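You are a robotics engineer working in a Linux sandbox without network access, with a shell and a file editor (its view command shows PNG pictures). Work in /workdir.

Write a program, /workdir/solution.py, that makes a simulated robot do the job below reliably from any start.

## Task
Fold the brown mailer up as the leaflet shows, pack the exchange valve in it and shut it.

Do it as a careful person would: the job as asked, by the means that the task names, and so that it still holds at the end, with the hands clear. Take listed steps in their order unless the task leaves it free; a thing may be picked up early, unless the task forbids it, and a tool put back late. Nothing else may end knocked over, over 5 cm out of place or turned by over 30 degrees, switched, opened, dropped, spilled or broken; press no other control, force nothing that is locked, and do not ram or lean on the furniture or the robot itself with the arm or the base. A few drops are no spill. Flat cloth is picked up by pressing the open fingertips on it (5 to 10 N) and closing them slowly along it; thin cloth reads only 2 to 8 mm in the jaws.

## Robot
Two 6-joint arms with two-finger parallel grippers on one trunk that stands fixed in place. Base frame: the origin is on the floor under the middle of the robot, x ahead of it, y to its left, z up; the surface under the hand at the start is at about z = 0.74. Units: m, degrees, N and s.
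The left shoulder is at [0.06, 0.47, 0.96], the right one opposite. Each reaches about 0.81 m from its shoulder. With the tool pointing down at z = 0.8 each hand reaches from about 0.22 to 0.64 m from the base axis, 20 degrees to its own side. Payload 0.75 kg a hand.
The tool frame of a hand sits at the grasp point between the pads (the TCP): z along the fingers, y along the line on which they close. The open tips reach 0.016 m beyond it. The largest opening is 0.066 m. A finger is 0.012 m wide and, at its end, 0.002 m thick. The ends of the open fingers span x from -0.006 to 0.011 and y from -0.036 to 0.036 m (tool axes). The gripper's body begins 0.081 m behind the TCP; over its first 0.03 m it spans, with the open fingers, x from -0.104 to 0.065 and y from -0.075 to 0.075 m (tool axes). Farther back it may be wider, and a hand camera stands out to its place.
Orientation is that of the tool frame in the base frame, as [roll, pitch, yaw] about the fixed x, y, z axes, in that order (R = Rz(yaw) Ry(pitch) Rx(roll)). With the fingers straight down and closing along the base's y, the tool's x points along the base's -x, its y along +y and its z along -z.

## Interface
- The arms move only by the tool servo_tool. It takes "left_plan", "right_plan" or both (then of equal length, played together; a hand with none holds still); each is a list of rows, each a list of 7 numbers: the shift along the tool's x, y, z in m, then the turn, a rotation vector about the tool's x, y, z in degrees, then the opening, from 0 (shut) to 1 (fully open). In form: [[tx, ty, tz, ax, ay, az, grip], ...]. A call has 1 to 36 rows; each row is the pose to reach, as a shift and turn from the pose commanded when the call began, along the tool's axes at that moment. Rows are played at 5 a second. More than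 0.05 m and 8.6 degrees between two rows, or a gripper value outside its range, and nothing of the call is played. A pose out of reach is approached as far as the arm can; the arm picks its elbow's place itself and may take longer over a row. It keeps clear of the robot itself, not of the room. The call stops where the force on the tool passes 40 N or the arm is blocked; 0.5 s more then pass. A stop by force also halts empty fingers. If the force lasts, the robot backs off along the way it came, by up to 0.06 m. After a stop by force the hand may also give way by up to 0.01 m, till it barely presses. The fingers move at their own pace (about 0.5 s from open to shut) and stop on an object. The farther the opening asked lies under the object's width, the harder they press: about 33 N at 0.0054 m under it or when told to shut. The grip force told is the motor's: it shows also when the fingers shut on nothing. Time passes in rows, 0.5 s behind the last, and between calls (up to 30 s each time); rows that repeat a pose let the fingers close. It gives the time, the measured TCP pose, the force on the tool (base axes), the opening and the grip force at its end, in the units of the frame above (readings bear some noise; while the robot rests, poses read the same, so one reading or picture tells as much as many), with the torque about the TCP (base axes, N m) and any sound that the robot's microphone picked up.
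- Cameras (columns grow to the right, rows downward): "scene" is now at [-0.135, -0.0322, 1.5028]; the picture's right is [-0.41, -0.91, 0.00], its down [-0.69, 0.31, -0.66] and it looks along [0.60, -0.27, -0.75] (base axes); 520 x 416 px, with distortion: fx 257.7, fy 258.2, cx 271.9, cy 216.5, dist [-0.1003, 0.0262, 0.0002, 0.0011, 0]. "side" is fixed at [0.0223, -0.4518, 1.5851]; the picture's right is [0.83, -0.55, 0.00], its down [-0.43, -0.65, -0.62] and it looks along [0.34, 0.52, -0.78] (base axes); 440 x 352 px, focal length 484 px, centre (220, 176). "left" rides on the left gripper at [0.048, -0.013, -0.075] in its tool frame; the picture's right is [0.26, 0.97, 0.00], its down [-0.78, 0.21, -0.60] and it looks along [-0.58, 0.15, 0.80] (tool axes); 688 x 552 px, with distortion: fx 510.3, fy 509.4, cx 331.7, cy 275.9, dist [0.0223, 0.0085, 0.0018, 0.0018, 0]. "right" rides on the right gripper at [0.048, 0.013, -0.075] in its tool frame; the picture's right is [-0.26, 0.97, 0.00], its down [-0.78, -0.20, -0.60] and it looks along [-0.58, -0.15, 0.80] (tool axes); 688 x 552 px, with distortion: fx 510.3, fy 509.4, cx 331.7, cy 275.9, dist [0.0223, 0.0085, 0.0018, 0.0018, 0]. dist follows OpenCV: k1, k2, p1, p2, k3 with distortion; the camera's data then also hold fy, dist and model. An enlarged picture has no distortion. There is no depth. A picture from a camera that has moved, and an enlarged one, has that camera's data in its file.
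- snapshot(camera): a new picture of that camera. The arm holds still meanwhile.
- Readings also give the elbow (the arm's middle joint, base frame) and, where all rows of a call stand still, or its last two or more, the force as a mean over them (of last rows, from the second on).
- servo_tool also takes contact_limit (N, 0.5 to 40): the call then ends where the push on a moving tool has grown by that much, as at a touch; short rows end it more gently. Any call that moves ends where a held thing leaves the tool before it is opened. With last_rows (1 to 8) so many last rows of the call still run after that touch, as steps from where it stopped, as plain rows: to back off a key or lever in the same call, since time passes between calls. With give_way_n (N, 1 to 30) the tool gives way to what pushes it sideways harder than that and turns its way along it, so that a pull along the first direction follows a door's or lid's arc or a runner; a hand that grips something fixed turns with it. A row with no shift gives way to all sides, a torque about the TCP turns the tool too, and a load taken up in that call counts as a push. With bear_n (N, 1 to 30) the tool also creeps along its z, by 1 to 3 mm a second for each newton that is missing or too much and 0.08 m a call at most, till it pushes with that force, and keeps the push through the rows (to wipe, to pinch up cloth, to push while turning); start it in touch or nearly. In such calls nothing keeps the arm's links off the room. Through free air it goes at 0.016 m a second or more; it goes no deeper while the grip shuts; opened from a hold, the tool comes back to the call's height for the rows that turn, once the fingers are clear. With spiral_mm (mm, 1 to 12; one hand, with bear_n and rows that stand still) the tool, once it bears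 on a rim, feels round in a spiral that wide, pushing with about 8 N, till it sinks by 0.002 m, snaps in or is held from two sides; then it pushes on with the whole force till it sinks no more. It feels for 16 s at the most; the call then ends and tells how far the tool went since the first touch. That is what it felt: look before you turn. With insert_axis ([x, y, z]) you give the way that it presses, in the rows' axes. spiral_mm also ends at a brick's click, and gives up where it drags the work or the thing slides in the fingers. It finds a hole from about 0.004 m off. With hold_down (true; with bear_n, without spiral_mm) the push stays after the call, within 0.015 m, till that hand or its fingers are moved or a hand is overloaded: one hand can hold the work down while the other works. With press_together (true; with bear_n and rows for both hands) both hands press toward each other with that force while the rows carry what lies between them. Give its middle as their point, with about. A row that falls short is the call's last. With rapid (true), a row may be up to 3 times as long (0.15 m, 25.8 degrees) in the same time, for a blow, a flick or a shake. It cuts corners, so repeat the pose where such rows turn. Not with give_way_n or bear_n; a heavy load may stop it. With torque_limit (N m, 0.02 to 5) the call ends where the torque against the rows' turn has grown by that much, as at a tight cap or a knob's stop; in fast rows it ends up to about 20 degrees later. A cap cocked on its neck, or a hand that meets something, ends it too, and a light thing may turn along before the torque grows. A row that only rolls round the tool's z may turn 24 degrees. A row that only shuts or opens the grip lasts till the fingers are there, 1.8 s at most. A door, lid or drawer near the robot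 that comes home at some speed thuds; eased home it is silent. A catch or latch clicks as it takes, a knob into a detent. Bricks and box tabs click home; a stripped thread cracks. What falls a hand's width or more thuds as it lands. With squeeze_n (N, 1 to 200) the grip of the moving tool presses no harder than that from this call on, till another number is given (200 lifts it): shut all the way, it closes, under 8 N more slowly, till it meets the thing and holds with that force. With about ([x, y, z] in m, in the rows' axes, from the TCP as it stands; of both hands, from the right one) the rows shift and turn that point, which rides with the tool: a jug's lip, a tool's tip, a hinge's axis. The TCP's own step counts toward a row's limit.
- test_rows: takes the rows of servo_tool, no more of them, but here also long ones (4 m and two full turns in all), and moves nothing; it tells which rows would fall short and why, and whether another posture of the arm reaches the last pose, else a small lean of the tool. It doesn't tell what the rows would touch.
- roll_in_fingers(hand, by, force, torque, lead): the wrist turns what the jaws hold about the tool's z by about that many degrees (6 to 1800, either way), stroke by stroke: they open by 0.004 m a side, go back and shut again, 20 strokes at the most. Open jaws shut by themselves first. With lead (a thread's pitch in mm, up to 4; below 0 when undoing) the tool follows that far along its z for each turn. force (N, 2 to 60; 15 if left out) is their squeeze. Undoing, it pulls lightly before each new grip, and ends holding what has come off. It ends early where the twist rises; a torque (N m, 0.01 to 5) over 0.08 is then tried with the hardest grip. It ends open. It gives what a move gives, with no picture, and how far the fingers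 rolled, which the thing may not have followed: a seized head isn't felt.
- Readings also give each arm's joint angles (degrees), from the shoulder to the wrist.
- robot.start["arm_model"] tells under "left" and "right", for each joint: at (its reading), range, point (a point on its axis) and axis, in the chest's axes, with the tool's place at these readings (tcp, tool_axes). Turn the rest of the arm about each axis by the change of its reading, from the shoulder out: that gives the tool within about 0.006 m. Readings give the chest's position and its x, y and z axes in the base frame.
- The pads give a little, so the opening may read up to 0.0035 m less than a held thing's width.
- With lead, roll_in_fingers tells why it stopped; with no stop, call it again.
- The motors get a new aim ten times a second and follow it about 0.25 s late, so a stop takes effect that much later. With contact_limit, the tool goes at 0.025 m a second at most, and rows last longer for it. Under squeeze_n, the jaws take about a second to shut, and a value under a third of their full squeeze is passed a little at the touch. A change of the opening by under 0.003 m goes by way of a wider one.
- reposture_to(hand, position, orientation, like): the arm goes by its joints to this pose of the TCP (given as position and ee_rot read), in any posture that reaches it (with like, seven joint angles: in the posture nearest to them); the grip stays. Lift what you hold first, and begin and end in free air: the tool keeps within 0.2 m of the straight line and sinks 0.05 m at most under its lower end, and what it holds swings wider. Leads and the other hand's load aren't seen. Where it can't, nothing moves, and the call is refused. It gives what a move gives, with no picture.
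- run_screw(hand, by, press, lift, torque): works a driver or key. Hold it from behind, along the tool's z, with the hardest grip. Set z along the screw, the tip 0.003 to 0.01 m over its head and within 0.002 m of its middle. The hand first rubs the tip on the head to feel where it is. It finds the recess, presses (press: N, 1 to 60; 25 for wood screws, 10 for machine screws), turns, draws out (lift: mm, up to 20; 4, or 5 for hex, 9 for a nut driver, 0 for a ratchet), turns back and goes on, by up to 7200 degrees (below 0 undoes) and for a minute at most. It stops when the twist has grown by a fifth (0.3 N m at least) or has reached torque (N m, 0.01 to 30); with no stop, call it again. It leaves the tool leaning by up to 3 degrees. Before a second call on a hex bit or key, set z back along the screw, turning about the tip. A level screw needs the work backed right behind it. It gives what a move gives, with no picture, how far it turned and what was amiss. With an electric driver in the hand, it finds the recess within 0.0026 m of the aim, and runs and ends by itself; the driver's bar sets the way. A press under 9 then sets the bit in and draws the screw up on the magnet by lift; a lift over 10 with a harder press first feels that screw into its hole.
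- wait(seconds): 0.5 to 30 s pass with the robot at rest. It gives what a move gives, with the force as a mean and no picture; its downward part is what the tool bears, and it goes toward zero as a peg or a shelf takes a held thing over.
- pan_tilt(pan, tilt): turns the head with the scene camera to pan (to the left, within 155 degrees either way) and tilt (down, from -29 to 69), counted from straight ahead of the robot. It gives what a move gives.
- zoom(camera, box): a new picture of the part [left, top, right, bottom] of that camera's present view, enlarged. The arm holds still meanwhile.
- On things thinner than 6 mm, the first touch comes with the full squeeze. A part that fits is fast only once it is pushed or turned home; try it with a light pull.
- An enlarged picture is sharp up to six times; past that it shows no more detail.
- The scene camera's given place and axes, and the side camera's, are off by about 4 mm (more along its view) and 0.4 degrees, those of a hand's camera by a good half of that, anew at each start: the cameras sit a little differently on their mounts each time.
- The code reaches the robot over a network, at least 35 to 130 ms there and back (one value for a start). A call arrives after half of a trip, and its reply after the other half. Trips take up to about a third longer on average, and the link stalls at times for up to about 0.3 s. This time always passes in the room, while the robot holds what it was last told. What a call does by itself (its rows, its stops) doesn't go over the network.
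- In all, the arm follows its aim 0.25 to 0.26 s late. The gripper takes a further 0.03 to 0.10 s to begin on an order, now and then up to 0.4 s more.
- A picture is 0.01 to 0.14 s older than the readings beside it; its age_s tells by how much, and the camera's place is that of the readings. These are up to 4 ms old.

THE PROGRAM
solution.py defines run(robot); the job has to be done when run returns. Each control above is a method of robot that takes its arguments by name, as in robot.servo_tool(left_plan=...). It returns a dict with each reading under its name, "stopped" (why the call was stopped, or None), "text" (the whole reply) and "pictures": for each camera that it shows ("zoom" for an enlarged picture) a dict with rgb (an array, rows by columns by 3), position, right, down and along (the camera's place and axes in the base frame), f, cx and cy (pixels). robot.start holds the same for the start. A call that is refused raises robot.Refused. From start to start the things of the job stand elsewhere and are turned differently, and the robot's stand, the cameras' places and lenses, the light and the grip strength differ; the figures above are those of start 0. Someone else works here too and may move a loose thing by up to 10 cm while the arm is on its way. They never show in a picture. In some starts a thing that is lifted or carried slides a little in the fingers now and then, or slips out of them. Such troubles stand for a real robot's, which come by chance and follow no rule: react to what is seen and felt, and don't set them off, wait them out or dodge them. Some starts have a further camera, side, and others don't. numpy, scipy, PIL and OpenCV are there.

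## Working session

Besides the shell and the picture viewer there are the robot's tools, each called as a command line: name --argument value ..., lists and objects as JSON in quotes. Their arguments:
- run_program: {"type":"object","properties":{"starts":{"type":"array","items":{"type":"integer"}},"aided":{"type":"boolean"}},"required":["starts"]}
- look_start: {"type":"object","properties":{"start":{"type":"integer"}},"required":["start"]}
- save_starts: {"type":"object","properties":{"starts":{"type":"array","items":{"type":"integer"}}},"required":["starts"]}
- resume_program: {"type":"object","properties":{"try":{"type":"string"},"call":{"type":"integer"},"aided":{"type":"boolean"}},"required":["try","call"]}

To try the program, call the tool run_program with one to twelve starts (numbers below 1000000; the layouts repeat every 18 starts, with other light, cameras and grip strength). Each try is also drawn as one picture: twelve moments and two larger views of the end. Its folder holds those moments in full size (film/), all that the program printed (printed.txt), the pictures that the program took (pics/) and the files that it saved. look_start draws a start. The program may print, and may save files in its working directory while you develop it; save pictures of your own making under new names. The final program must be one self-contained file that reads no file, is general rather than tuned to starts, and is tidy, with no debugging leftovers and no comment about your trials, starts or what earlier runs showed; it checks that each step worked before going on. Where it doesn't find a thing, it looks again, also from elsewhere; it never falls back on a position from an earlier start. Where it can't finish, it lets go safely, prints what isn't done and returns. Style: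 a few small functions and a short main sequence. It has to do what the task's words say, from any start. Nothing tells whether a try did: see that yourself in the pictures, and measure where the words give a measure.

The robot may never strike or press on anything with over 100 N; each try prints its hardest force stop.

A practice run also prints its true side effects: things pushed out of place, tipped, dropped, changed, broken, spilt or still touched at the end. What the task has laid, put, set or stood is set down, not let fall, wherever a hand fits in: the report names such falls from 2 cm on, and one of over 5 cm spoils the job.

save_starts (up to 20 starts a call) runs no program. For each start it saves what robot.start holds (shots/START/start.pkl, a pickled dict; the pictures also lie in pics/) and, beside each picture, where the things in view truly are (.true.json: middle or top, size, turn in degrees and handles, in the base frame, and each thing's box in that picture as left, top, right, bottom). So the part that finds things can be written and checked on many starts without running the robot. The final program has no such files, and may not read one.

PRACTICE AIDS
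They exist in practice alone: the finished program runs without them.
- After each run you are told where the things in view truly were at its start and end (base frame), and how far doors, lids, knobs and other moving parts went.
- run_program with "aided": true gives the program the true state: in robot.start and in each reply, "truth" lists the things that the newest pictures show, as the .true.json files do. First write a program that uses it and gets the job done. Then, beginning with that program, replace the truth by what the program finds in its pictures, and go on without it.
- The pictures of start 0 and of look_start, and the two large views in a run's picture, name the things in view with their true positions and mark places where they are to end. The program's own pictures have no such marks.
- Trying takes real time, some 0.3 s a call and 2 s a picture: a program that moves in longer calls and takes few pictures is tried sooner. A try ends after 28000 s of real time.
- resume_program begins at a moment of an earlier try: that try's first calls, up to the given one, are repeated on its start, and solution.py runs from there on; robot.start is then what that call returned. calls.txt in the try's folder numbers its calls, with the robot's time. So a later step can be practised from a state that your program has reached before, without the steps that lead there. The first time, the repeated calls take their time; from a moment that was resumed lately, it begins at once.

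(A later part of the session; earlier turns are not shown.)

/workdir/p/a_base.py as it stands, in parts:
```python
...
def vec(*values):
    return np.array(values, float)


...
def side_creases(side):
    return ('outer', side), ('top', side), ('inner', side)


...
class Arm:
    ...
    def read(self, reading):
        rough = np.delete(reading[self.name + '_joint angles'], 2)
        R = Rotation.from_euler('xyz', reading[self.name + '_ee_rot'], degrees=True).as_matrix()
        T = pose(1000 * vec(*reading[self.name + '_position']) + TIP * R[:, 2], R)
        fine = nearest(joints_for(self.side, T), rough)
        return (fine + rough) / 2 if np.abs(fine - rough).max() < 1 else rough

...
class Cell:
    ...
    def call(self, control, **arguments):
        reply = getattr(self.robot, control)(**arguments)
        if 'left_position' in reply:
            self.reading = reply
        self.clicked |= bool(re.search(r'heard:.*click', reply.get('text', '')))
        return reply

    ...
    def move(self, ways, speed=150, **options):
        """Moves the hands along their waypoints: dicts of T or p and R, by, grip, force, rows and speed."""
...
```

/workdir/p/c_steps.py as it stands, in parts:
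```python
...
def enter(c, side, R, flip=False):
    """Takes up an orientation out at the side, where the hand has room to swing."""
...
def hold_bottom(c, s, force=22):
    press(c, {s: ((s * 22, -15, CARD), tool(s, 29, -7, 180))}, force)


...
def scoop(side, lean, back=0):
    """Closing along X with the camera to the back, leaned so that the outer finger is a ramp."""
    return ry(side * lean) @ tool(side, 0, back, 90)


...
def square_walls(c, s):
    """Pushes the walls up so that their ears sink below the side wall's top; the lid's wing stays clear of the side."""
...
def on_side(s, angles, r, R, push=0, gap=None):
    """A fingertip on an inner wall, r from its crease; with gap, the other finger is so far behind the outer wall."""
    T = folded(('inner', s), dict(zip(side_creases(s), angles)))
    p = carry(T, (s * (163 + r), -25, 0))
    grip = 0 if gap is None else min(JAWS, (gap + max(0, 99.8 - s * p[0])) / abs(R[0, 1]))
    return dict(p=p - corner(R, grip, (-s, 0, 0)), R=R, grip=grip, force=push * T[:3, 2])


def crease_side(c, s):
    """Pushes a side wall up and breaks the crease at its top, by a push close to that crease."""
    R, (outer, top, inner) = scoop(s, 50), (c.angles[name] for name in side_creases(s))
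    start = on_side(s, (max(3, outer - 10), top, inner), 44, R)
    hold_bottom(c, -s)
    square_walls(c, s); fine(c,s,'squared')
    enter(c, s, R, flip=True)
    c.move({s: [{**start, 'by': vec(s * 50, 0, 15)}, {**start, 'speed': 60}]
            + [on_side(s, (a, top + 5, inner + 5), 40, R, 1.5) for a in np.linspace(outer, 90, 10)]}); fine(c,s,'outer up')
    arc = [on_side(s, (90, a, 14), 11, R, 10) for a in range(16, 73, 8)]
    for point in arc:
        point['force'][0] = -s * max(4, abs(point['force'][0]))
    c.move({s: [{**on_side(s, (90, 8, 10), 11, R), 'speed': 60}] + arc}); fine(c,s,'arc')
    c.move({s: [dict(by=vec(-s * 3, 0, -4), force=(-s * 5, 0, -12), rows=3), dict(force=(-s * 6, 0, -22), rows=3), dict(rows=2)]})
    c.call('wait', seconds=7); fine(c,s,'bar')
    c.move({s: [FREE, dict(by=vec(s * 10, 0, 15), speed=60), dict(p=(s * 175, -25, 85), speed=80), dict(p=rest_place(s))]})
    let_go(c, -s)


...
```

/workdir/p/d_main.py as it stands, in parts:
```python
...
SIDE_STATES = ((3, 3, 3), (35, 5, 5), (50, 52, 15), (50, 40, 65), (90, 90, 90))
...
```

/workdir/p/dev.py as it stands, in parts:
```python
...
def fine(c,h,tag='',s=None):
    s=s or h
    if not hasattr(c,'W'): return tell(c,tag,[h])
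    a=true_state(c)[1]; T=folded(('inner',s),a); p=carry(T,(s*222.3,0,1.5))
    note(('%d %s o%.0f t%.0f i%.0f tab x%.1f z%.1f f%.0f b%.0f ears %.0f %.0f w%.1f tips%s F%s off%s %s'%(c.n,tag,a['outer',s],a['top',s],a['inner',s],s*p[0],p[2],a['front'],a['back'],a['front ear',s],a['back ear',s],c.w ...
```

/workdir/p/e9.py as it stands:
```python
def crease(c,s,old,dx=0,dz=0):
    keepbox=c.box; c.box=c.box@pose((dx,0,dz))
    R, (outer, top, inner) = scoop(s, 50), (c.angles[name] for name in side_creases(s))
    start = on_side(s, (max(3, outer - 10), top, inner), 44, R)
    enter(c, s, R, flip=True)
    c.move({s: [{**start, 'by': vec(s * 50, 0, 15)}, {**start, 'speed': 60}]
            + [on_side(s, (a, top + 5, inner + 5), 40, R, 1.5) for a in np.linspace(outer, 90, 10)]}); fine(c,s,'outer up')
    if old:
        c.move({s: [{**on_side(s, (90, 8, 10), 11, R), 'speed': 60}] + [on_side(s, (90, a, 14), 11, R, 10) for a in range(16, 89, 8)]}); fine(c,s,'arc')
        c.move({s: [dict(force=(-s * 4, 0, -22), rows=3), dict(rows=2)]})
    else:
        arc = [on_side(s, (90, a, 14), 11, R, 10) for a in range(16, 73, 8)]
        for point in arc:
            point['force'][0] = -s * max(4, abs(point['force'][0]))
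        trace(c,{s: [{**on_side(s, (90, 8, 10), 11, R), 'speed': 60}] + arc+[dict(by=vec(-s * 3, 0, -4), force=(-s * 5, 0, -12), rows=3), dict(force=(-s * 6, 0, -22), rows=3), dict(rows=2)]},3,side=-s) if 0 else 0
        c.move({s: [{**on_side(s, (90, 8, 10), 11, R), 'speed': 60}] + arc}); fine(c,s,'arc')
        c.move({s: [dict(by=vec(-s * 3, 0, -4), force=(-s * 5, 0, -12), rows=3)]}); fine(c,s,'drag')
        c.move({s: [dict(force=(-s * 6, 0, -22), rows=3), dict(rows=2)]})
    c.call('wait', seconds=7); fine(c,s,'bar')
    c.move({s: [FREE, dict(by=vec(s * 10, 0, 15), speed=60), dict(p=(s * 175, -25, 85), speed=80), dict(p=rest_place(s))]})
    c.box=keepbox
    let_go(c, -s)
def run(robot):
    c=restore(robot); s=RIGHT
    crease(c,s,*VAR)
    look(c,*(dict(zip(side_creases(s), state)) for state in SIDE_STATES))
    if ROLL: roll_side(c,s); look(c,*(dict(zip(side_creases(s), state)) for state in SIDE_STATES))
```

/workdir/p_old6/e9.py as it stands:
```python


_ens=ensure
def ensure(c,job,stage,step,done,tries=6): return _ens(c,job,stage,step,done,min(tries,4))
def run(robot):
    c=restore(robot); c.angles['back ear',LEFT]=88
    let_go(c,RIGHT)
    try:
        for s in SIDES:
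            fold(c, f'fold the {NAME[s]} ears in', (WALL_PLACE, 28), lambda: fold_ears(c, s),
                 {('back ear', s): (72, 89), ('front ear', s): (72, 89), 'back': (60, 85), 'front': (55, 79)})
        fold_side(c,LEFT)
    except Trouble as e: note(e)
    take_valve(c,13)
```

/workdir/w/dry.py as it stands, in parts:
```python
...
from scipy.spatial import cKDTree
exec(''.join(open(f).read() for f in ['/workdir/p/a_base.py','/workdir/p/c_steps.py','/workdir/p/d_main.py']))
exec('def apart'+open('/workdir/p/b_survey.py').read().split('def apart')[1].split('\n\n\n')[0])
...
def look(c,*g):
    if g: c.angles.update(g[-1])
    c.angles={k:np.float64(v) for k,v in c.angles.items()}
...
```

resume_program --try "074_start49" --call 237 --aided true

```text
start 49: the program ran to its end; ended at 812 s after 27 calls; force stops 0; side effects: none; picture: runs/075_start49/film.png
truly, at the start (base frame, m): brown mailer middle [0.303, 0.164, 0.741], turned -111.0 degrees; exchange valve middle [0.426, -0.125, 0.763], turned -109.0 degrees; brown mailer inside top [0.307, 0.162, 0.743], turned -111.0 degrees; brown mailer left outer wall middle [0.35, 0.282, 0.741], turned to -0.0 degrees (shut 90.0, open 0.0); brown mailer left wall top middle [0.361, 0.313, 0.741], turned to 0.0 degrees (shut 90.0, open 0.0); brown mailer left back ear middle [0.428, 0.245, 0.741], turned to 0.0 degrees (shut 90.0, open 0.0); brown mailer left inner wall middle [0.373, 0.342, 0.741], turned to 0.0 degrees (shut 90.0, open 0.0); brown mailer left front ear middle [0.266, 0.308, 0.741], turned to -0.0 degrees (shut 90.0, open 0.0); brown mailer left lid wing middle [0.506, 0.201, 0.741], turned to 0.0 degrees (shut 90.0, open 0.0); brown mailer back wall middle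 [0.385, 0.132, 0.741], turned to -0.0 degrees (shut 90.0, open 0.0); brown mailer right inner wall middle [0.234, -0.015, 0.741], turned to 0.0 degrees (shut 90.0, open 0.0); brown mailer right wall top middle [0.245, 0.015, 0.741], turned to 0.0 degrees (shut 90.0, open 0.0); brown mailer right back ear middle [0.34, 0.019, 0.741], turned to 0.0 degrees (shut 90.0, open 0.0); brown mailer right outer wall middle [0.257, 0.045, 0.741], turned to -0.0 degrees (shut 90.0, open 0.0); brown mailer front wall middle [0.222, 0.195, 0.741], turned to 0.0 degrees (shut 90.0, open 0.0); brown mailer lid middle [0.466, 0.1, 0.741], turned to -0.0 degrees (shut 90.0, open 0.0)
truly, at the end (base frame, m): brown mailer middle [0.432, -0.001, 0.741], turned -93.0 degrees; exchange valve middle [0.572, -0.292, 0.763], turned -91.0 degrees; brown mailer inside top [0.436, -0.002, 0.743], turned -93.0 degrees; brown mailer right lid wing middle [0.483, -0.113, 0.858], turned to -1.4 degrees (shut 90.0, open 0.0); brown mailer left lid wing middle [0.493, 0.104, 0.858], turned to 3.3 degrees (shut 90.0, open 0.0); brown mailer right wall top middle [0.427, -0.096, 0.8], turned to 85.7 degrees (shut 90.0, open 0.0); brown mailer left wall top middle [0.438, 0.094, 0.8], turned to 88.2 degrees (shut 90.0, open 0.0); brown mailer right outer wall middle [0.427, -0.1, 0.771], turned to 89.5 degrees (shut 90.0, open 0.0); brown mailer right inner wall middle [0.427, -0.093, 0.772], turned to 93.6 degrees (shut 90.0, open 0.0); brown mailer left outer wall middle [0.438, 0.097, 0.771], turned to 89.5 degrees (shut 90.0, open 0.0); brown mailer right back ear middle [0.459, -0.098, 0.769], turned to 89.5 degrees (shut 90.0, open 0.0); brown mailer left front ear middle [0.405, 0.095, 0.769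], turned to 89.5 degrees (shut 90.0, open 0.0); brown mailer left inner wall middle [0.437, 0.09, 0.771], turned to 91.1 degrees (shut 90.0, open 0.0); brown mailer left back ear middle [0.47, 0.092, 0.769], turned to 89.5 degrees (shut 90.0, open 0.0); brown mailer tuck flap middle [0.487, -0.004, 0.94], turned to 0.1 degrees (shut 90.0, open 0.0); leaflet middle [0.716, 0.275, 0.873], turned -93.0 degrees
truly, parts that move: brown mailer left outer wall turns from 90 (shut) to 0 (open) degrees: -0 at the start, -0 to 90.6 on the way, 89.5 at the end; brown mailer left wall top turns from 90 (shut) to 0 (open) degrees: 0 at the start, -0.1 to 98.6 on the way, 88.2 at the end; brown mailer left back ear turns from 90 (shut) to 0 (open) degrees: 0 at the start, -63.3 to 154.7 on the way, 89.5 at the end; brown mailer left inner wall turns from 90 (shut) to 0 (open) degrees: 0 at the start, 0 to 109.3 on the way, 91.1 at the end; brown mailer left front ear turns from 90 (shut) to 0 (open) degrees: -0 at the start, -50.8 to 151.4 on the way, 89.5 at the end; brown mailer left lid wing turns from 90 (shut) to 0 (open) degrees: 0 at the start, -15.8 to 65.6 on the way, 3.3 at the end; brown mailer back wall turns from 90 (shut) to 0 (open) degrees: -0 at the start, -0 to 157.6 on the way, 91.3 at the end; brown mailer right inner wall turns from 90 (shut) to 0 (open) degrees: 0 at the start, -0.1 to 122.2 on the way, 93.6 at the end
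```

```bash
cd /workdir; cut -c1-170 runs/075*/log.txt
```

```text
resume 074_start49:237
238 resumed off[1.0,1.9,0.3] front=91 back=87 Lfe=90 Lbe=90 Lo=90 Lt=88 Li=91 Lw=3 Rfe=93 Rbe=91 Ro=28 Ri~20
240 outer up o89 t6 i30 tab x64.9 z114.8 f91 b87 ears 93 91 w0.0 tips[78,-28,101] F[3,-1,2] off[1.0,1.9,0.2] 
241 arc o90 t45 i68 tab x38.8 z40.2 f91 b87 ears 93 92 w0.0 tips[77,-30,60] F[2,-5,16] off[1.0,1.9,0.2] 
243 bar o88 t98 i41 tab x53.1 z15.2 f91 b87 ears 90 89 w0.0 tips[76,-30,54] F[0,1,19] off[1.0,1.9,0.2] 
246 LOOK [431,2,-93] q0.95 {Lfe+5 Lbe+7 Lt+9 Li-8 Rt-15 Ri+14} off[-0.9,0.8,0.2] Rfe=90 Ro=50 Rt=57 Ri=44
250 up o80 t63 i52 tab x46.2 z47.6 f91 b91 ears 90 119 w66.0 tips[92,-30,44] F[4,-3,6] off[0.1,1.8,-0.1] 
251 pinch o90 t57 i122 tab x91.8 z3.9 f91 b91 ears 90 90 w8.2 tips[95,-26,34] F[0,-1,8] off[0.1,1.8,0.2] 
253 slid o90 t61 i119 tab x92.1 z3.5 f91 b91 ears 90 90 w9.1 tips[95,-26,27] F[1,0,21] off[0.1,1.8,0.2] 
254 slid o90 t61 i118 tab x92.1 z3.4 f91 b91 ears 90 90 w9.4 tips[95,-26,19] F[-2,1,23] off[0.1,1.8,0.2] 
255 rocked o90 t67 i112 tab x92.1 z2.8 f91 b91 ears 90 90 w9.3 tips[96,-26,17] F[5,-2,12] off[0.1,1.8,0.2] 
256 back o90 t67 i113 tab x92.1 z2.9 f91 b91 ears 90 90 w9.9 tips[95,-26,16] F[-8,8,4] off[0.1,1.8,0.2] 
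257 rocked o90 t76 i104 tab x92.2 z1.9 f91 b91 ears 90 90 w9.2 tips[97,-27,15] F[4,-1,10] off[1.1,1.9,0.2] 
258 back o90 t73 i107 tab x92.2 z2.3 f91 b91 ears 90 90 w9.9 tips[96,-27,14] F[-9,9,3] off[1.1,1.9,0.2] 
   [259 heard: click, click]
259 rocked o90 t80 i101 tab x92.2 z1.4 f91 b91 ears 90 90 w9.6 tips[97,-28,13] F[4,-1,7] off[2.1,1.9,-0.1] 
260 open o90 t78 i101 tab x91.0 z1.7 f91 b91 ears 90 90 w19.7 tips[95,-32,14] F[-4,3,-2] off[2.1,1.9,-0.1] 
261 pressed o90 t87 i94 tab x92.1 z0.7 f91 b91 ears 90 90 w0.1 tips[88,-25,61] F[-2,2,25] off[2.1,1.9,-0.1] 
264 LOOK [432,-1,-93] q0.97 {front~+4 lid~+4 Lfe+4 Lbe+7 Lt+9 Li-8 Rt+12 Ri-5} off[-1.2,1.3,-0.1] back~91 Ro=90 Rt=86 Ri=94
```

```bash
cd /workdir && cp p/e9.py p/e10.py; echo "VAR=(False,); ROLL=False" >> p/e10.py; ./mk p/e10.py 074_start49 237
```

```text
(no output)
```

resume_program --try "074_start49" --call 237 --aided true

```text
start 49: the program ran to its end; ended at 753 s after 10 calls; force stops 0; side effects: none; picture: runs/076_start49/film.png
truly, at the start (base frame, m): brown mailer middle [0.303, 0.164, 0.741], turned -111.0 degrees; exchange valve middle [0.426, -0.125, 0.763], turned -109.0 degrees; brown mailer inside top [0.307, 0.162, 0.743], turned -111.0 degrees; brown mailer left outer wall middle [0.35, 0.282, 0.741], turned to -0.0 degrees (shut 90.0, open 0.0); brown mailer left wall top middle [0.361, 0.313, 0.741], turned to 0.0 degrees (shut 90.0, open 0.0); brown mailer left back ear middle [0.428, 0.245, 0.741], turned to 0.0 degrees (shut 90.0, open 0.0); brown mailer left inner wall middle [0.373, 0.342, 0.741], turned to 0.0 degrees (shut 90.0, open 0.0); brown mailer left front ear middle [0.266, 0.308, 0.741], turned to -0.0 degrees (shut 90.0, open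 0.0); brown mailer left lid wing middle [0.506, 0.201, 0.741], turned to 0.0 degrees (shut 90.0, open 0.0); brown mailer back wall middle [0.385, 0.132, 0.741], turned to -0.0 degrees (shut 90.0, open 0.0); brown mailer right inner wall middle [0.234, -0.015, 0.741], turned to 0.0 degrees (shut 90.0, open 0.0); brown mailer right wall top middle [0.245, 0.015, 0.741], turned to 0.0 degrees (shut 90.0, open 0.0); brown mailer right back ear middle [0.34, 0.019, 0.741], turned to 0.0 degrees (shut 90.0, open 0.0); brown mailer right outer wall middle [0.257, 0.045, 0.741], turned to -0.0 degrees (shut 90.0, open 0.0); brown mailer front wall middle [0.222, 0.195, 0.741], turned to 0.0 degrees (shut 90.0, open 0.0); brown mailer lid middle [0.466, 0.1, 0.741], turned to -0.0 degrees (shut 90.0, open 0.0)
truly, at the end (base frame, m): brown mailer middle [0.431, 0.002, 0.741], turned -93.0 degrees; exchange valve middle [0.572, -0.292, 0.763], turned -91.0 degrees; brown mailer inside top [0.435, 0.002, 0.743], turned -93.0 degrees; brown mailer left lid wing middle [0.5, 0.107, 0.858], turned to 3.3 degrees (shut 90.0, open 0.0); brown mailer right lid wing middle [0.49, -0.11, 0.858], turned to 1.3 degrees (shut 90.0, open 0.0); brown mailer right wall top middle [0.424, -0.131, 0.79], turned to 57.8 degrees (shut 90.0, open 0.0); brown mailer right inner wall middle [0.426, -0.105, 0.807], turned to 43.1 degrees (shut 90.0, open 0.0); brown mailer left wall top middle [0.436, 0.097, 0.8], turned to 88.2 degrees (shut 90.0, open 0.0); brown mailer right outer wall middle [0.425, -0.114, 0.764], turned to 51.7 degrees (shut 90.0, open 0.0); brown mailer left outer wall middle [0.436, 0.1, 0.771], turned to 89.5 degrees (shut 90.0, open 0.0); brown mailer left front ear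 middle [0.404, 0.099, 0.769], turned to 89.5 degrees (shut 90.0, open 0.0); brown mailer left inner wall middle [0.436, 0.093, 0.771], turned to 91.1 degrees (shut 90.0, open 0.0); brown mailer right front ear middle [0.394, -0.09, 0.769], turned to 93.2 degrees (shut 90.0, open 0.0); brown mailer right back ear middle [0.461, -0.094, 0.771], turned to 91.0 degrees (shut 90.0, open 0.0); leaflet middle [0.716, 0.275, 0.873], turned -93.0 degrees; brown mailer tuck flap middle [0.499, -0.002, 0.939], turned to 0.2 degrees (shut 90.0, open 0.0)
truly, parts that move: brown mailer left outer wall turns from 90 (shut) to 0 (open) degrees: -0 at the start, -0 to 89.5 on the way, 89.5 at the end; brown mailer left wall top turns from 90 (shut) to 0 (open) degrees: 0 at the start, 0 to 88.2 on the way, 88.2 at the end; brown mailer left back ear turns from 90 (shut) to 0 (open) degrees: 0 at the start, 0 to 0 on the way, 0 at the end; brown mailer left inner wall turns from 90 (shut) to 0 (open) degrees: 0 at the start, 0 to 91.1 on the way, 91.1 at the end; brown mailer left front ear turns from 90 (shut) to 0 (open) degrees: -0 at the start, -0 to 89.5 on the way, 89.5 at the end; brown mailer left lid wing turns from 90 (shut) to 0 (open) degrees: 0 at the start, 0 to 3.3 on the way, 3.3 at the end; brown mailer back wall turns from 90 (shut) to 0 (open) degrees: -0 at the start, -0 to 86.6 on the way, 86.6 at the end; brown mailer right inner wall turns from 90 (shut) to 0 (open) degrees: 0 at the start, 0 to 82.7 on the way, 43.1 at the end
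```

```bash
cd /workdir; cut -c1-170 runs/076*/log.txt
```

```text
resume 074_start49:237
238 resumed off[1.0,1.9,0.3] front=91 back=87 Lfe~90 Lbe~90 Lo=90 Lt=88 Li=91 Lw=3 Rfe=93 Rbe=91 Ro=28 Ri~20
240 outer up o89 t6 i30 tab x65.1 z114.9 f91 b87 ears 93 91 w0.0 tips[78,-27,100] F[3,-1,2] off[1.0,1.9,0.2] 
241 arc o90 t26 i83 tab x38.8 z46.1 f91 b87 ears 93 92 w0.0 tips[79,-30,62] F[5,-4,12] off[1.0,1.9,0.2] 
242 drag o90 t70 i50 tab x40.3 z32.0 f91 b87 ears 93 93 w0.0 tips[76,-30,58] F[5,-3,11] off[1.0,1.9,0.2] 
244 bar o90 t98 i43 tab x54.5 z12.1 f91 b87 ears 93 92 w0.0 tips[75,-30,54] F[0,1,18] off[1.0,1.9,0.2] 
247 LOOK [431,2,-93] q0.97 {Lfe~+4 Lbe~+7 Lt+9 Li-8 Rt+9 Ri-14} off[-1.0,1.3,0.1] Ro=52 Rt=58 Ri=43
```

```bash
cd /workdir && python - <<'P'
s=open('p/e9.py').read()
a=s.index("        arc = [on_side"); b=s.index("        c.move({s: [dict(by=vec(-s * 3")
s=s[:a]+"""        c.move({s: [{**on_side(s, (90, 8, 10), 6, R), 'speed': 60}]}); fine(c,s,'low')
        arc=[on_side(s, (90, a, 14), r, R, 10) for a,r in np.linspace((16,6),(72,17),8)]
        c.move({s: arc[:4]}); fine(c,s,'arc1')
        c.move({s: arc[4:]}); fine(c,s,'arc')
"""+s[b:]
s=s.replace("    look(c,*(dict(zip(side_creases(s), state)) for state in SIDE_STATES))\n    if ROLL","    if ROLL: look(c,*(dict(zip(side_creases(s), state)) for state in SIDE_STATES))\n    if ROLL")
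open('p/e9.py','w').write(s)
P
cp p/e9.py p/e10.py; echo "VAR=(False,); ROLL=False" >> p/e10.py; ./mk p/e10.py 074_start49 237
```

```text
(no output)
```

resume_program --try "074_start49" --call 237 --aided true

```text
start 49: the program ran to its end; ended at 754 s after 11 calls; force stops 0; side effects: none; picture: runs/077_start49/film.png
truly, at the start (base frame, m): brown mailer middle [0.303, 0.164, 0.741], turned -111.0 degrees; exchange valve middle [0.426, -0.125, 0.763], turned -109.0 degrees; brown mailer inside top [0.307, 0.162, 0.743], turned -111.0 degrees; brown mailer left outer wall middle [0.35, 0.282, 0.741], turned to -0.0 degrees (shut 90.0, open 0.0); brown mailer left wall top middle [0.361, 0.313, 0.741], turned to 0.0 degrees (shut 90.0, open 0.0); brown mailer left back ear middle [0.428, 0.245, 0.741], turned to 0.0 degrees (shut 90.0, open 0.0); brown mailer left inner wall middle [0.373, 0.342, 0.741], turned to 0.0 degrees (shut 90.0, open 0.0); brown mailer left front ear middle [0.266, 0.308, 0.741], turned to -0.0 degrees (shut 90.0, open 0.0); brown mailer left lid wing middle [0.506, 0.201, 0.741], turned to 0.0 degrees (shut 90.0, open 0.0); brown mailer back wall middle [0.385, 0.132, 0.741], turned to -0.0 degrees (shut 90.0, open 0.0); brown mailer right inner wall middle [0.234, -0.015, 0.741], turned to 0.0 degrees (shut 90.0, open 0.0); brown mailer right wall top middle [0.245, 0.015, 0.741], turned to 0.0 degrees (shut 90.0, open 0.0); brown mailer right back ear middle [0.34, 0.019, 0.741], turned to 0.0 degrees (shut 90.0, open 0.0); brown mailer right outer wall middle [0.257, 0.045, 0.741], turned to -0.0 degrees (shut 90.0, open 0.0); brown mailer front wall middle [0.222, 0.195, 0.741], turned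 to 0.0 degrees (shut 90.0, open 0.0); brown mailer lid middle [0.466, 0.1, 0.741], turned to -0.0 degrees (shut 90.0, open 0.0)
truly, at the end (base frame, m): brown mailer middle [0.431, 0.002, 0.741], turned -93.0 degrees; exchange valve middle [0.572, -0.292, 0.763], turned -91.0 degrees; brown mailer inside top [0.435, 0.001, 0.743], turned -93.0 degrees; brown mailer right lid wing middle [0.49, -0.11, 0.858], turned to 1.3 degrees (shut 90.0, open 0.0); brown mailer left lid wing middle [0.5, 0.107, 0.858], turned to 3.3 degrees (shut 90.0, open 0.0); brown mailer right inner wall middle [0.426, -0.113, 0.815], turned to 20.3 degrees (shut 90.0, open 0.0); brown mailer right wall top middle [0.425, -0.132, 0.79], turned to 57.8 degrees (shut 90.0, open 0.0); brown mailer left wall top middle [0.436, 0.097, 0.8], turned to 88.2 degrees (shut 90.0, open 0.0); brown mailer right outer wall middle [0.426, -0.115, 0.764], turned to 51.1 degrees (shut 90.0, open 0.0); brown mailer left outer wall middle [0.436, 0.1, 0.771], turned to 89.5 degrees (shut 90.0, open 0.0); brown mailer left front ear middle [0.404, 0.098, 0.769], turned to 89.5 degrees (shut 90.0, open 0.0); brown mailer right front ear middle [0.395, -0.09, 0.769], turned to 93.3 degrees (shut 90.0, open 0.0); brown mailer left inner wall middle [0.436, 0.093, 0.771], turned to 91.1 degrees (shut 90.0, open 0.0); brown mailer right back ear middle [0.461, -0.094, 0.771], turned to 91.0 degrees (shut 90.0, open 0.0); leaflet middle [0.716, 0.275, 0.873], turned -93.0 degrees; brown mailer tuck flap middle [0.499, -0.002, 0.939], turned to 0.1 degrees (shut 90.0, open 0.0)
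truly, parts that move: brown mailer left outer wall turns from 90 (shut) to 0 (open) degrees: -0 at the start, -0 to 89.5 on the way, 89.5 at the end; brown mailer left wall top turns from 90 (shut) to 0 (open) degrees: 0 at the start, 0 to 88.2 on the way, 88.2 at the end; brown mailer left back ear turns from 90 (shut) to 0 (open) degrees: 0 at the start, 0 to 0 on the way, 0 at the end; brown mailer left inner wall turns from 90 (shut) to 0 (open) degrees: 0 at the start, 0 to 91.1 on the way, 91.1 at the end; brown mailer left front ear turns from 90 (shut) to 0 (open) degrees: -0 at the start, -0 to 89.5 on the way, 89.5 at the end; brown mailer left lid wing turns from 90 (shut) to 0 (open) degrees: 0 at the start, 0 to 3.3 on the way, 3.3 at the end; brown mailer back wall turns from 90 (shut) to 0 (open) degrees: -0 at the start, -0 to 86.6 on the way, 86.6 at the end; brown mailer right inner wall turns from 90 (shut) to 0 (open) degrees: 0 at the start, 0 to 42 on the way, 20.3 at the end
```

```bash
cd /workdir; cut -c1-170 runs/077*/log.txt | tail -n +3
```

```text
240 outer up o89 t6 i30 tab x65.1 z114.9 f91 b87 ears 93 91 w0.0 tips[78,-27,100] F[3,-1,2] off[1.0,1.9,0.2] 
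241 low o84 t11 i42 tab x59.9 z106.3 f91 b87 ears 93 91 w0.0 tips[93,-27,79] F[0,-1,7] off[1.0,1.9,0.2] 
242 arc1 o90 t26 i42 tab x39.6 z87.0 f91 b87 ears 93 91 w0.0 tips[85,-27,71] F[4,-1,7] off[1.0,1.9,0.2] 
243 arc o90 t86 i25 tab x35.8 z38.8 f91 b87 ears 93 92 w0.0 tips[79,-28,58] F[5,-4,10] off[1.0,1.9,0.2] 
244 drag o91 t98 i20 tab x39.2 z30.0 f91 b87 ears 93 93 w0.0 tips[74,-27,55] F[5,-2,10] off[1.0,1.9,0.2] 
246 bar o91 t98 i20 tab x39.5 z29.5 f91 b87 ears 93 92 w0.0 tips[73,-26,54] F[5,1,18] off[1.0,1.9,0.2] 
```

```bash
cd /workdir && python - <<'P'
s=open('p/e9.py').read()
old="""        c.move({s: [{**on_side(s, (90, 8, 10), 6, R), 'speed': 60}]}); fine(c,s,'low')
        arc=[on_side(s, (90, a, 14), r, R, 10) for a,r in np.linspace((16,6),(72,17),8)]
"""
new="""        c.move({s: [on_side(s, (a, top, inner), r, R) for a,r in ((65,38),(42,32),(44,7))]}); fine(c,s,'back')
        c.move({s: [on_side(s, (a, 8, 12), 7, R, 1.5) for a in range(50,91,8)]}); fine(c,s,'low')
        arc=[on_side(s, (90, a, 14), r, R, 10) for a,r in np.linspace((16,7),(72,16),8)]
"""
assert old in s
open('p/e9.py','w').write(s.replace(old,new))
P
cp p/e9.py p/e10.py; echo "VAR=(False,2,3); ROLL=False" >> p/e10.py; ./mk p/e10.py 074_start49 237
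```

```text
(no output)
```

resume_program --try "074_start49" --call 237 --aided true

```text
start 49: the program ran to its end; ended at 756 s after 12 calls; force stops 0; side effects: none; picture: runs/078_start49/film.png
truly, at the start (base frame, m): brown mailer middle [0.303, 0.164, 0.741], turned -111.0 degrees; exchange valve middle [0.426, -0.125, 0.763], turned -109.0 degrees; brown mailer inside top [0.307, 0.162, 0.743], turned -111.0 degrees; brown mailer left outer wall middle [0.35, 0.282, 0.741], turned to -0.0 degrees (shut 90.0, open 0.0); brown mailer left wall top middle [0.361, 0.313, 0.741], turned to 0.0 degrees (shut 90.0, open 0.0); brown mailer left back ear middle [0.428, 0.245, 0.741], turned to 0.0 degrees (shut 90.0, open 0.0); brown mailer left inner wall middle [0.373, 0.342, 0.741], turned to 0.0 degrees (shut 90.0, open 0.0); brown mailer left front ear middle [0.266, 0.308, 0.741], turned to -0.0 degrees (shut 90.0, open 0.0); brown mailer left lid wing middle [0.506, 0.201, 0.741], turned to 0.0 degrees (shut 90.0, open 0.0); brown mailer back wall middle [0.385, 0.132, 0.741], turned to -0.0 degrees (shut 90.0, open 0.0); brown mailer right inner wall middle [0.234, -0.015, 0.741], turned to 0.0 degrees (shut 90.0, open 0.0); brown mailer right wall top middle [0.245, 0.015, 0.741], turned to 0.0 degrees (shut 90.0, open 0.0); brown mailer right back ear middle [0.34, 0.019, 0.741], turned to 0.0 degrees (shut 90.0, open 0.0); brown mailer right outer wall middle [0.257, 0.045, 0.741], turned to -0.0 degrees (shut 90.0, open 0.0); brown mailer front wall middle [0.222, 0.195, 0.741], turned to 0.0 degrees (shut 90.0, open 0.0); brown mailer lid middle [0.466, 0.1, 0.741], turned to -0.0 degrees (shut 90.0, open 0.0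)
truly, at the end (base frame, m): brown mailer middle [0.431, 0.002, 0.741], turned -93.0 degrees; exchange valve middle [0.572, -0.292, 0.763], turned -91.0 degrees; brown mailer inside top [0.435, 0.002, 0.743], turned -93.0 degrees; brown mailer left lid wing middle [0.5, 0.107, 0.858], turned to 3.3 degrees (shut 90.0, open 0.0); brown mailer right lid wing middle [0.49, -0.11, 0.858], turned to 1.3 degrees (shut 90.0, open 0.0); brown mailer right inner wall middle [0.426, -0.112, 0.816], turned to 20.0 degrees (shut 90.0, open 0.0); brown mailer right wall top middle [0.425, -0.131, 0.79], turned to 57.7 degrees (shut 90.0, open 0.0); brown mailer left wall top middle [0.436, 0.097, 0.8], turned to 88.2 degrees (shut 90.0, open 0.0); brown mailer right outer wall middle [0.426, -0.114, 0.764], turned to 51.7 degrees (shut 90.0, open 0.0); brown mailer left outer wall middle [0.436, 0.1, 0.771], turned to 89.5 degrees (shut 90.0, open 0.0); brown mailer left front ear middle [0.404, 0.098, 0.769], turned to 89.5 degrees (shut 90.0, open 0.0); brown mailer left inner wall middle [0.436, 0.093, 0.771], turned to 91.1 degrees (shut 90.0, open 0.0); brown mailer right front ear middle [0.395, -0.09, 0.769], turned to 93.3 degrees (shut 90.0, open 0.0); brown mailer right back ear middle [0.461, -0.094, 0.771], turned to 91.0 degrees (shut 90.0, open 0.0); leaflet middle [0.716, 0.275, 0.873], turned -93.0 degrees; brown mailer tuck flap middle [0.5, -0.002, 0.939], turned to 0.1 degrees (shut 90.0, open 0.0)
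truly, parts that move: brown mailer left outer wall turns from 90 (shut) to 0 (open) degrees: -0 at the start, -0 to 89.5 on the way, 89.5 at the end; brown mailer left wall top turns from 90 (shut) to 0 (open) degrees: 0 at the start, 0 to 88.2 on the way, 88.2 at the end; brown mailer left back ear turns from 90 (shut) to 0 (open) degrees: 0 at the start, 0 to 0 on the way, 0 at the end; brown mailer left inner wall turns from 90 (shut) to 0 (open) degrees: 0 at the start, 0 to 91.1 on the way, 91.1 at the end; brown mailer left front ear turns from 90 (shut) to 0 (open) degrees: -0 at the start, -0 to 89.5 on the way, 89.5 at the end; brown mailer left lid wing turns from 90 (shut) to 0 (open) degrees: 0 at the start, 0 to 3.3 on the way, 3.3 at the end; brown mailer back wall turns from 90 (shut) to 0 (open) degrees: -0 at the start, -0 to 86.6 on the way, 86.6 at the end; brown mailer right inner wall turns from 90 (shut) to 0 (open) degrees: 0 at the start, 0 to 38 on the way, 20 at the end
```

```bash
cd /workdir && cut -c1-170 runs/078*/log.txt | tail -n +3; cp p/e9.py p/e10.py; echo "VAR=(False,-3,-3); ROLL=True" >> p/e10.py; ./mk p/e10.py 074_start49 237
```

```text
240 outer up o86 t7 i31 tab x68.4 z115.2 f91 b87 ears 93 91 w0.0 tips[77,-28,101] F[3,-1,2] off[-1.0,1.9,0.2] 
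241 back o47 t2 i20 tab x164.5 z103.7 f91 b87 ears 93 91 w0.0 tips[148,-27,54] F[2,-3,2] off[-1.0,1.9,0.2] 
242 low o89 t2 i20 tab x76.4 z121.1 f91 b87 ears 93 91 w0.0 tips[96,-27,74] F[3,-2,2] off[-1.0,1.9,0.2] 
243 arc1 o90 t20 i38 tab x44.6 z96.3 f91 b87 ears 93 92 w0.0 tips[87,-28,69] F[5,-2,7] off[-1.0,1.9,0.2] 
244 arc o90 t74 i36 tab x35.7 z41.1 f91 b87 ears 93 92 w0.0 tips[79,-28,57] F[2,-1,8] off[-1.0,1.9,0.2] 
245 drag o91 t89 i22 tab x35.9 z38.1 f91 b87 ears 93 93 w0.0 tips[76,-28,54] F[6,-2,10] off[-1.0,1.9,0.2] 
247 bar o91 t98 i20 tab x39.3 z29.8 f91 b87 ears 93 93 w0.0 tips[76,-28,52] F[5,-1,19] off[-1.0,1.9,0.2] 
```

resume_program --try "074_start49" --call 237 --aided true

```text
start 49: the program ran to its end; ended at 808 s after 31 calls; force stops 0; side effects: none; picture: runs/079_start49/film.png
truly, at the start (base frame, m): brown mailer middle [0.303, 0.164, 0.741], turned -111.0 degrees; exchange valve middle [0.426, -0.125, 0.763], turned -109.0 degrees; brown mailer inside top [0.307, 0.162, 0.743], turned -111.0 degrees; brown mailer left outer wall middle [0.35, 0.282, 0.741], turned to -0.0 degrees (shut 90.0, open 0.0); brown mailer left wall top middle [0.361, 0.313, 0.741], turned to 0.0 degrees (shut 90.0, open 0.0); brown mailer left back ear middle [0.428, 0.245, 0.741], turned to 0.0 degrees (shut 90.0, open 0.0); brown mailer left inner wall middle [0.373, 0.342, 0.741], turned to 0.0 degrees (shut 90.0, open 0.0); brown mailer left front ear middle [0.266, 0.308, 0.741], turned to -0.0 degrees (shut 90.0, open 0.0); brown mailer left lid wing middle [0.506, 0.201, 0.741], turned to 0.0 degrees (shut 90.0, open 0.0); brown mailer back wall middle [0.385, 0.132, 0.741], turned to -0.0 degrees (shut 90.0, open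 0.0); brown mailer right inner wall middle [0.234, -0.015, 0.741], turned to 0.0 degrees (shut 90.0, open 0.0); brown mailer right wall top middle [0.245, 0.015, 0.741], turned to 0.0 degrees (shut 90.0, open 0.0); brown mailer right back ear middle [0.34, 0.019, 0.741], turned to 0.0 degrees (shut 90.0, open 0.0); brown mailer right outer wall middle [0.257, 0.045, 0.741], turned to -0.0 degrees (shut 90.0, open 0.0); brown mailer front wall middle [0.222, 0.195, 0.741], turned to 0.0 degrees (shut 90.0, open 0.0); brown mailer lid middle [0.466, 0.1, 0.741], turned to -0.0 degrees (shut 90.0, open 0.0)
truly, at the end (base frame, m): brown mailer middle [0.433, -0.001, 0.741], turned -93.0 degrees; exchange valve middle [0.572, -0.292, 0.763], turned -91.0 degrees; brown mailer inside top [0.437, -0.001, 0.743], turned -93.0 degrees; brown mailer right lid wing middle [0.492, -0.112, 0.858], turned to 1.2 degrees (shut 90.0, open 0.0); brown mailer left lid wing middle [0.502, 0.104, 0.858], turned to 3.3 degrees (shut 90.0, open 0.0); brown mailer right wall top middle [0.428, -0.096, 0.8], turned to 89.6 degrees (shut 90.0, open 0.0); brown mailer left wall top middle [0.438, 0.094, 0.8], turned to 88.2 degrees (shut 90.0, open 0.0); brown mailer right outer wall middle [0.428, -0.099, 0.771], turned to 89.5 degrees (shut 90.0, open 0.0); brown mailer right front ear middle [0.396, -0.094, 0.769], turned to 89.5 degrees (shut 90.0, open 0.0); brown mailer left outer wall middle [0.438, 0.098, 0.771], turned to 89.5 degrees (shut 90.0, open 0.0); brown mailer right inner wall middle [0.428, -0.092, 0.771], turned to 89.7 degrees (shut 90.0, open 0.0); brown mailer right back ear middle [0.463, -0.097, 0.771], turned to 89.5 degrees (shut 90.0, open 0.0); brown mailer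 left inner wall middle [0.437, 0.091, 0.771], turned to 91.1 degrees (shut 90.0, open 0.0); brown mailer tuck flap middle [0.501, -0.004, 0.939], turned to 0.1 degrees (shut 90.0, open 0.0); leaflet middle [0.716, 0.275, 0.873], turned -93.0 degrees; brown mailer lid middle [0.498, -0.004, 0.857], turned to 0.9 degrees (shut 90.0, open 0.0)
truly, parts that move: brown mailer left outer wall turns from 90 (shut) to 0 (open) degrees: -0 at the start, -0 to 89.5 on the way, 89.5 at the end; brown mailer left wall top turns from 90 (shut) to 0 (open) degrees: 0 at the start, 0 to 88.2 on the way, 88.2 at the end; brown mailer left back ear turns from 90 (shut) to 0 (open) degrees: 0 at the start, 0 to 0 on the way, 0 at the end; brown mailer left inner wall turns from 90 (shut) to 0 (open) degrees: 0 at the start, 0 to 91.1 on the way, 91.1 at the end; brown mailer left front ear turns from 90 (shut) to 0 (open) degrees: -0 at the start, -0 to -0 on the way, -0 at the end; brown mailer left lid wing turns from 90 (shut) to 0 (open) degrees: 0 at the start, 0 to 3.3 on the way, 3.3 at the end; brown mailer back wall turns from 90 (shut) to 0 (open) degrees: -0 at the start, -0 to 86.7 on the way, 86.7 at the end; brown mailer right inner wall turns from 90 (shut) to 0 (open) degrees: 0 at the start, 0 to 104.1 on the way, 89.7 at the end
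```

```bash
cd /workdir; cut -c1-170 runs/079*/log.txt | tail -n +3
```

```text
240 outer up o90 t7 i31 tab x60.0 z112.5 f91 b87 ears 93 91 w0.0 tips[79,-28,99] F[4,-1,2] off[4.0,1.9,0.2] 
241 back o48 t2 i20 tab x162.1 z105.3 f91 b87 ears 93 91 w0.0 tips[149,-27,54] F[1,-2,2] off[4.0,1.9,0.2] 
242 low o91 t11 i26 tab x60.1 z113.0 f91 b87 ears 93 92 w0.0 tips[99,-27,73] F[9,-5,5] off[4.0,1.9,0.2] 
243 arc1 o91 t55 i33 tab x32.9 z64.2 f91 b87 ears 96 96 w0.0 tips[82,-34,69] F[1,-2,5] off[4.0,1.9,0.2] 
244 arc o91 t94 i20 tab x37.1 z34.7 f91 b87 ears 95 94 w0.0 tips[77,-34,58] F[5,-6,11] off[4.0,1.9,0.2] 
245 drag o91 t98 i20 tab x38.9 z30.5 f91 b87 ears 95 94 w0.0 tips[71,-32,56] F[5,-2,11] off[4.0,1.9,0.2] 
247 bar o91 t98 i20 tab x39.3 z29.8 f91 b87 ears 95 94 w0.0 tips[70,-31,55] F[4,-1,20] off[4.0,1.9,0.2] 
250 LOOK [431,2,-93] q0.96 {Lfe~+5 Lbe~+7 Lt+9 Li-8 Rt-37 Ri+37} off[-0.8,1.1,0.5] Ro=49 Rt=58
254 up o85 t73 i23 tab x38.1 z60.6 f91 b87 ears 94 91 w66.2 tips[91,-32,54] F[3,-3,2] off[0.1,2.2,0.2] 
255 pinch o89 t83 i84 tab x78.3 z3.1 f91 b87 ears 90 89 w17.4 tips[92,-31,22] F[-7,4,-1] off[1.1,2.2,0.2] 
257 slid o89 t81 i87 tab x79.2 z3.1 f91 b87 ears 90 89 w17.2 tips[93,-31,21] F[-1,0,16] off[1.1,2.2,0.2] 
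258 slid o89 t81 i87 tab x79.3 z3.1 f91 b87 ears 90 89 w16.8 tips[93,-31,21] F[0,-1,24] off[1.1,2.2,0.2] 
259 slid o89 t81 i87 tab x79.4 z3.1 f91 b87 ears 90 89 w17.5 tips[92,-30,20] F[0,-1,26] off[1.1,2.2,0.2] 
260 slid o89 t80 i88 tab x79.5 z3.1 f91 b87 ears 90 89 w17.5 tips[92,-30,18] F[1,-2,27] off[1.1,2.2,0.2] 
261 rocked o90 t76 i104 tab x92.1 z1.8 f91 b87 ears 90 90 w9.7 tips[97,-29,16] F[8,-4,21] off[1.1,2.2,0.2] 
   [262 heard: click, click]
262 back o90 t80 i100 tab x92.1 z1.4 f91 b87 ears 90 90 w9.8 tips[96,-29,14] F[-3,2,10] off[1.1,2.2,0.2] 
263 rocked o90 t82 i98 tab x92.2 z1.1 f91 b87 ears 90 90 w8.8 tips[97,-29,13] F[6,-4,15] off[1.1,2.2,0.5] 
264 open o90 t83 i97 tab x90.9 z1.2 f91 b87 ears 90 90 w19.8 tips[95,-32,13] F[-3,3,-2] off[1.1,3.2,0.5] 
265 pressed o90 t89 i90 tab x91.0 z0.5 f91 b87 ears 90 90 w0.0 tips[89,-25,61] F[-3,2,24] off[1.1,3.2,0.2] 
268 LOOK [433,-1,-93] q0.96 {Lfe~+5 Lbe~+7 Lt+9 Li-8 Rfe+5 Rt+7} off[-0.2,1.5,0.1] Rfe=90 Ro=90 Rt=90 Ri=90
```

```bash
cd /workdir && python - <<'P'
s=open('p/c_steps.py').read()
a=s.index("def crease_side"); b=s.index("    c.call('wait', seconds=7); fine(c,s,'bar')")
s=s[:a]+'''def crease_side(c, s):
    """Pushes a side wall up and breaks the crease at its top.

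    The finger starts close to that crease and draws away from it, so that the inner wall's crease is spared.
    """
    R, (outer, top, inner) = scoop(s, 50), (c.angles[name] for name in side_creases(s))
    start = on_side(s, (max(3, outer - 10), top, inner), 44, R)
    hold_bottom(c, -s)
    square_walls(c, s); fine(c,s,'squared')
    enter(c, s, R, flip=True)
    c.move({s: [{**start, 'by': vec(s * 50, 0, 15)}, {**start, 'speed': 60}]
            + [on_side(s, (a, top + 5, inner + 5), 40, R, 1.5) for a in np.linspace(outer, 90, 10)]}); fine(c,s,'outer up')
    c.move({s: [on_side(s, (a, top, inner), r, R) for a, r in ((65, 38), (42, 32), (44, 7))]
            + [on_side(s, (a, 8, 12), 7, R, 1.5) for a in range(50, 91, 8)]
            + [on_side(s, (90, a, 14), r, R, 10) for a, r in np.linspace((16, 7), (72, 16), 8)]}); fine(c,s,'arc')
    c.move({s: [dict(by=vec(-s * 3, 0, -4), force=(-s * 5, 0, -12), rows=3), dict(force=(-s * 6, 0, -22), rows=3), dict(rows=2)]})
'''+s[b:]
open('p/c_steps.py','w').write(s)
P
for d in runs/070_* runs/074_*; do echo -n "${d##*start}: "; grep -A1 " pried " $d/log.txt | grep -E "pried|LOOK" | sed -E 's/.*pried off[^ ]* ?([^|]*)\|l err(\[[^]]*\]).*/(\1\2/; s/.*LOOK.*off[^ ]* ?(.*)/ ->\1)/' | tr -d '\n'; echo; done; grep -c " lifted " runs/074_*/log.txt | tr '\n' ' '; grep -h " lifted " runs/074_*/log.txt | cut -d' ' -f3-5 | tr '\n' ';'
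```

```text
18: (Lw=41 [2,0,1] ->Lw=18)
20: (Lw=6 [28,-19,2] ->)(Lw=65 [19,-11,2] ->Lw=33)
22: (Lw=41 [3,-2,1] ->Lw=17)
23: (Lw=7 [30,-20,2] ->)(Lw=64 [19,-12,1] ->Lw=32)
24: (Lw=7 [29,-18,4] ->)(Lw=64 [20,-12,1] ->Lw=32)
27: (Lw=7 [30,-21,2] ->)(Lw=64 [19,-14,-1] ->Lw=33)
29: ( [29,-21,0] ->)( [29,-21,0] ->)(Lw=4 [28,-20,0] ->)(Lw=68 [22,-15,1] ->Lw=34)
30: (Lw=42 [2,2,2] ->Lw=18)
32: (Lw=7 [28,-21,2] ->)(Lw=63 [19,-13,-1] ->Lw=32)
34: (Lw=7 [30,-21,2] ->)(Lw=64 [20,-14,-1] ->Lw=33)
37: (Lw=7 [29,-20,1] ->)(Lw=63 [20,-13,0] ->Lw=32)
39: (Lw=7 [31,-21,1] ->)(Lw=65 [21,-13,0] ->Lw=32)
40: (Lw=7 [30,-21,5] ->)(Lw=70 [24,-16,4] ->Lw=36)
41: (Lw=5 [29,-20,2] ->)(Lw=67 [21,-14,2] ->Lw=33)
46: ( [28,-20,0] ->)(Lw=4 [28,-19,2] ->)(Lw=71 [24,-13,5] ->Lw=36)
49: (Lw=6 [30,-19,3] ->)(Lw=66 [21,-14,2] ->Lw=33)
51: (Lw=4 [30,-21,2] ->)(Lw=70 [23,-15,4] ->Lw=35)
53: ( [29,-19,4] ->)( [28,-19,2] ->)(Lw=4 [29,-20,2] ->)(Lw=65 [21,-15,0] ->Lw=33)
runs/074_start37/log.txt:4 runs/074_start39/log.txt:4 runs/074_start40/log.txt:4 runs/074_start41/log.txt:4 runs/074_start46/log.txt:4 runs/074_start49/log.txt:4 runs/074_start51/log.txt:4 runs/074_start53/log.txt:4 o0 t12 i4;o58 t25 i11;o0 t-2 i-0;o61 t8 i30;o0 t10 i2;o59 t23 i11;o0 t-1 i0;o62 t7 i27;o0 t1 i11;o63 t10 i22;o0 t-0 i16;o61 t8 i28;o0 t10 i6;o60 t23 i15;o0 t-0 i17;o61 t8 i29;o0 t11 i6;o59 t25 i15;o0 t-2 i0;o62 t7 i28;o0 t3 i13;o62 t11 i24;o0 t-2 i0;o62 t6 i30;o0 t1 i15;o57 t11 i30;o0 t-0 i0;o60 t8 i27;o0 t7 i7;o60 t20 i17;o0 t-0 i0;o59 t9 i30;
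```

```bash
cd /workdir && grep -n -m1 -B3 -A14 " push " runs/074_start53/log.txt | cut -c1-150; grep -n -m1 -A9 " push " runs/070_start29/log.txt | cut -c1-150; grep -m1 -A1 " push " runs/070_start22/log.txt | cut -c1-150
```

```text
10-done: set the valve aside
11-   [66 servo_tool brown mailer moved [0.281, 0.026, 0.741]>[0.313, 0.001, 0.742] yaw -89.0 tilt 0]
12-68 LOOK [313,0,-90] q1.00 {} off[0.2,-0.4,0.0] 
13:73 push off[-0.8,-0.4,0.3]  |l err[1,-1,0] F[-13,-6,7] w41.9 |r err[0,2,0] F[11,-3,18] w0.1
14-74 pried off[-1.8,0.6,0.3]  |l err[29,-19,4] F[-2,-2,-1] w40.2 |r err[-1,2,0] F[9,0,16] w0.1
15-77 LOOK [314,2,-89] q1.00 {} off[-0.5,0.2,0.2] 
16-82 push off[-0.5,0.2,0.0]  |l err[1,-3,1] F[-14,-6,12] w42.0 |r err[0,1,-1] F[12,-4,19] w0.1
17-83 pried off[-2.5,1.2,-0.4]  |l err[28,-19,2] F[0,0,-1] w40.3 |r err[0,2,0] F[8,-2,16] w0.1
18-86 LOOK [315,5,-90] q1.00 {} off[-0.5,-0.8,0.1] 
19-91 push off[-0.5,0.2,0.1]  |l err[1,0,1] F[-12,-1,11] w42.2 |r err[0,1,-1] F[7,-1,17] w0.1
20-92 pried off[-1.5,0.2,0.1] Lw=4 |l err[29,-20,2] F[0,0,-1] w40.6 |r err[-1,1,0] F[7,0,16] w0.1
21-95 LOOK [316,6,-90] q1.00 {} off[-0.6,-0.5,0.1] 
22-100 push off[-0.6,-0.5,0.1]  |l err[2,-2,1] F[-13,-4,8] w41.6 |r err[1,2,0] F[12,-4,18] w0.1
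23-101 pried off[-0.6,-0.5,-0.1] Lw=65 |l err[21,-15,0] F[-2,-1,-3] w40.7 |r err[0,1,0] F[9,-2,18] w0.1
24-104 LOOK [317,7,-90] q1.00 {} off[-0.3,-0.0,0.2] Lw=33
25-done: lift a wing
26-108 pinch off[-1.3,-0.0,0.2] Lw=36 |l err[2,0,1] F[0,-1,1] w2.3 |r err[0,-1,0] F[4,-4,20] w0.1
27-109 80 off[-2.3,1.0,1.3] back=76 lid=6 Lw=0 |l err[0,3,2] F[2,4,-4] w2.4 |r err[-1,-1,0] F[2,-2,18] w0.1
19:90 push off[-1.7,1.0,0.1]  |l err[-1,0,0] F[-13,-4,9] w41.7 |r err[-1,1,0] F[8,-2,17] w0.1
20-91 pried off[-2.7,1.0,-0.1]  |l err[29,-21,0] F[-2,-1,-3] w40.1 |r err[-2,2,0] F[7,1,16] w0.1
21-94 LOOK [309,6,-92] q1.00 {} off[-1.1,-0.2,0.3] 
22-100 LOOK [306,-1,-91] q1.00 {} off[-0.5,-0.3,0.0] 
23-105 push off[-0.5,0.7,0.0]  |l err[1,-3,0] F[-16,-9,9] w42.1 |r err[0,1,0] F[11,-5,19] w0.1
24-106 pried off[-1.5,0.7,-0.2]  |l err[29,-21,0] F[-2,-1,-3] w40.4 |r err[-1,1,0] F[9,-2,16] w0.1
25-109 LOOK [307,1,-91] q1.00 {} off[-0.8,-0.2,0.2] 
26-114 push off[-0.9,0.8,0.2]  |l err[0,1,1] F[-12,-2,10] w42.2 |r err[0,1,0] F[10,-4,18] w0.1
27-115 pried off[-1.9,0.7,0.2] Lw=4 |l err[28,-20,0] F[-2,-2,-3] w40.3 |r err[-2,1,0] F[9,-3,17] w0.1
28-118 LOOK [308,2,-91] q1.00 {} off[-0.4,-0.1,0.3] 
72 push off[-0.6,0.8,0.2]  |l err[2,-1,0] F[-10,-4,8] w41.5 |r err[0,1,-1] F[10,-4,18] w0.0
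73 pried off[-0.6,0.8,0.2] Lw=41 |l err[3,-2,1] F[-9,-1,3] w41.4 |r err[0,2,0] F[12,-4,19] w0.0
```

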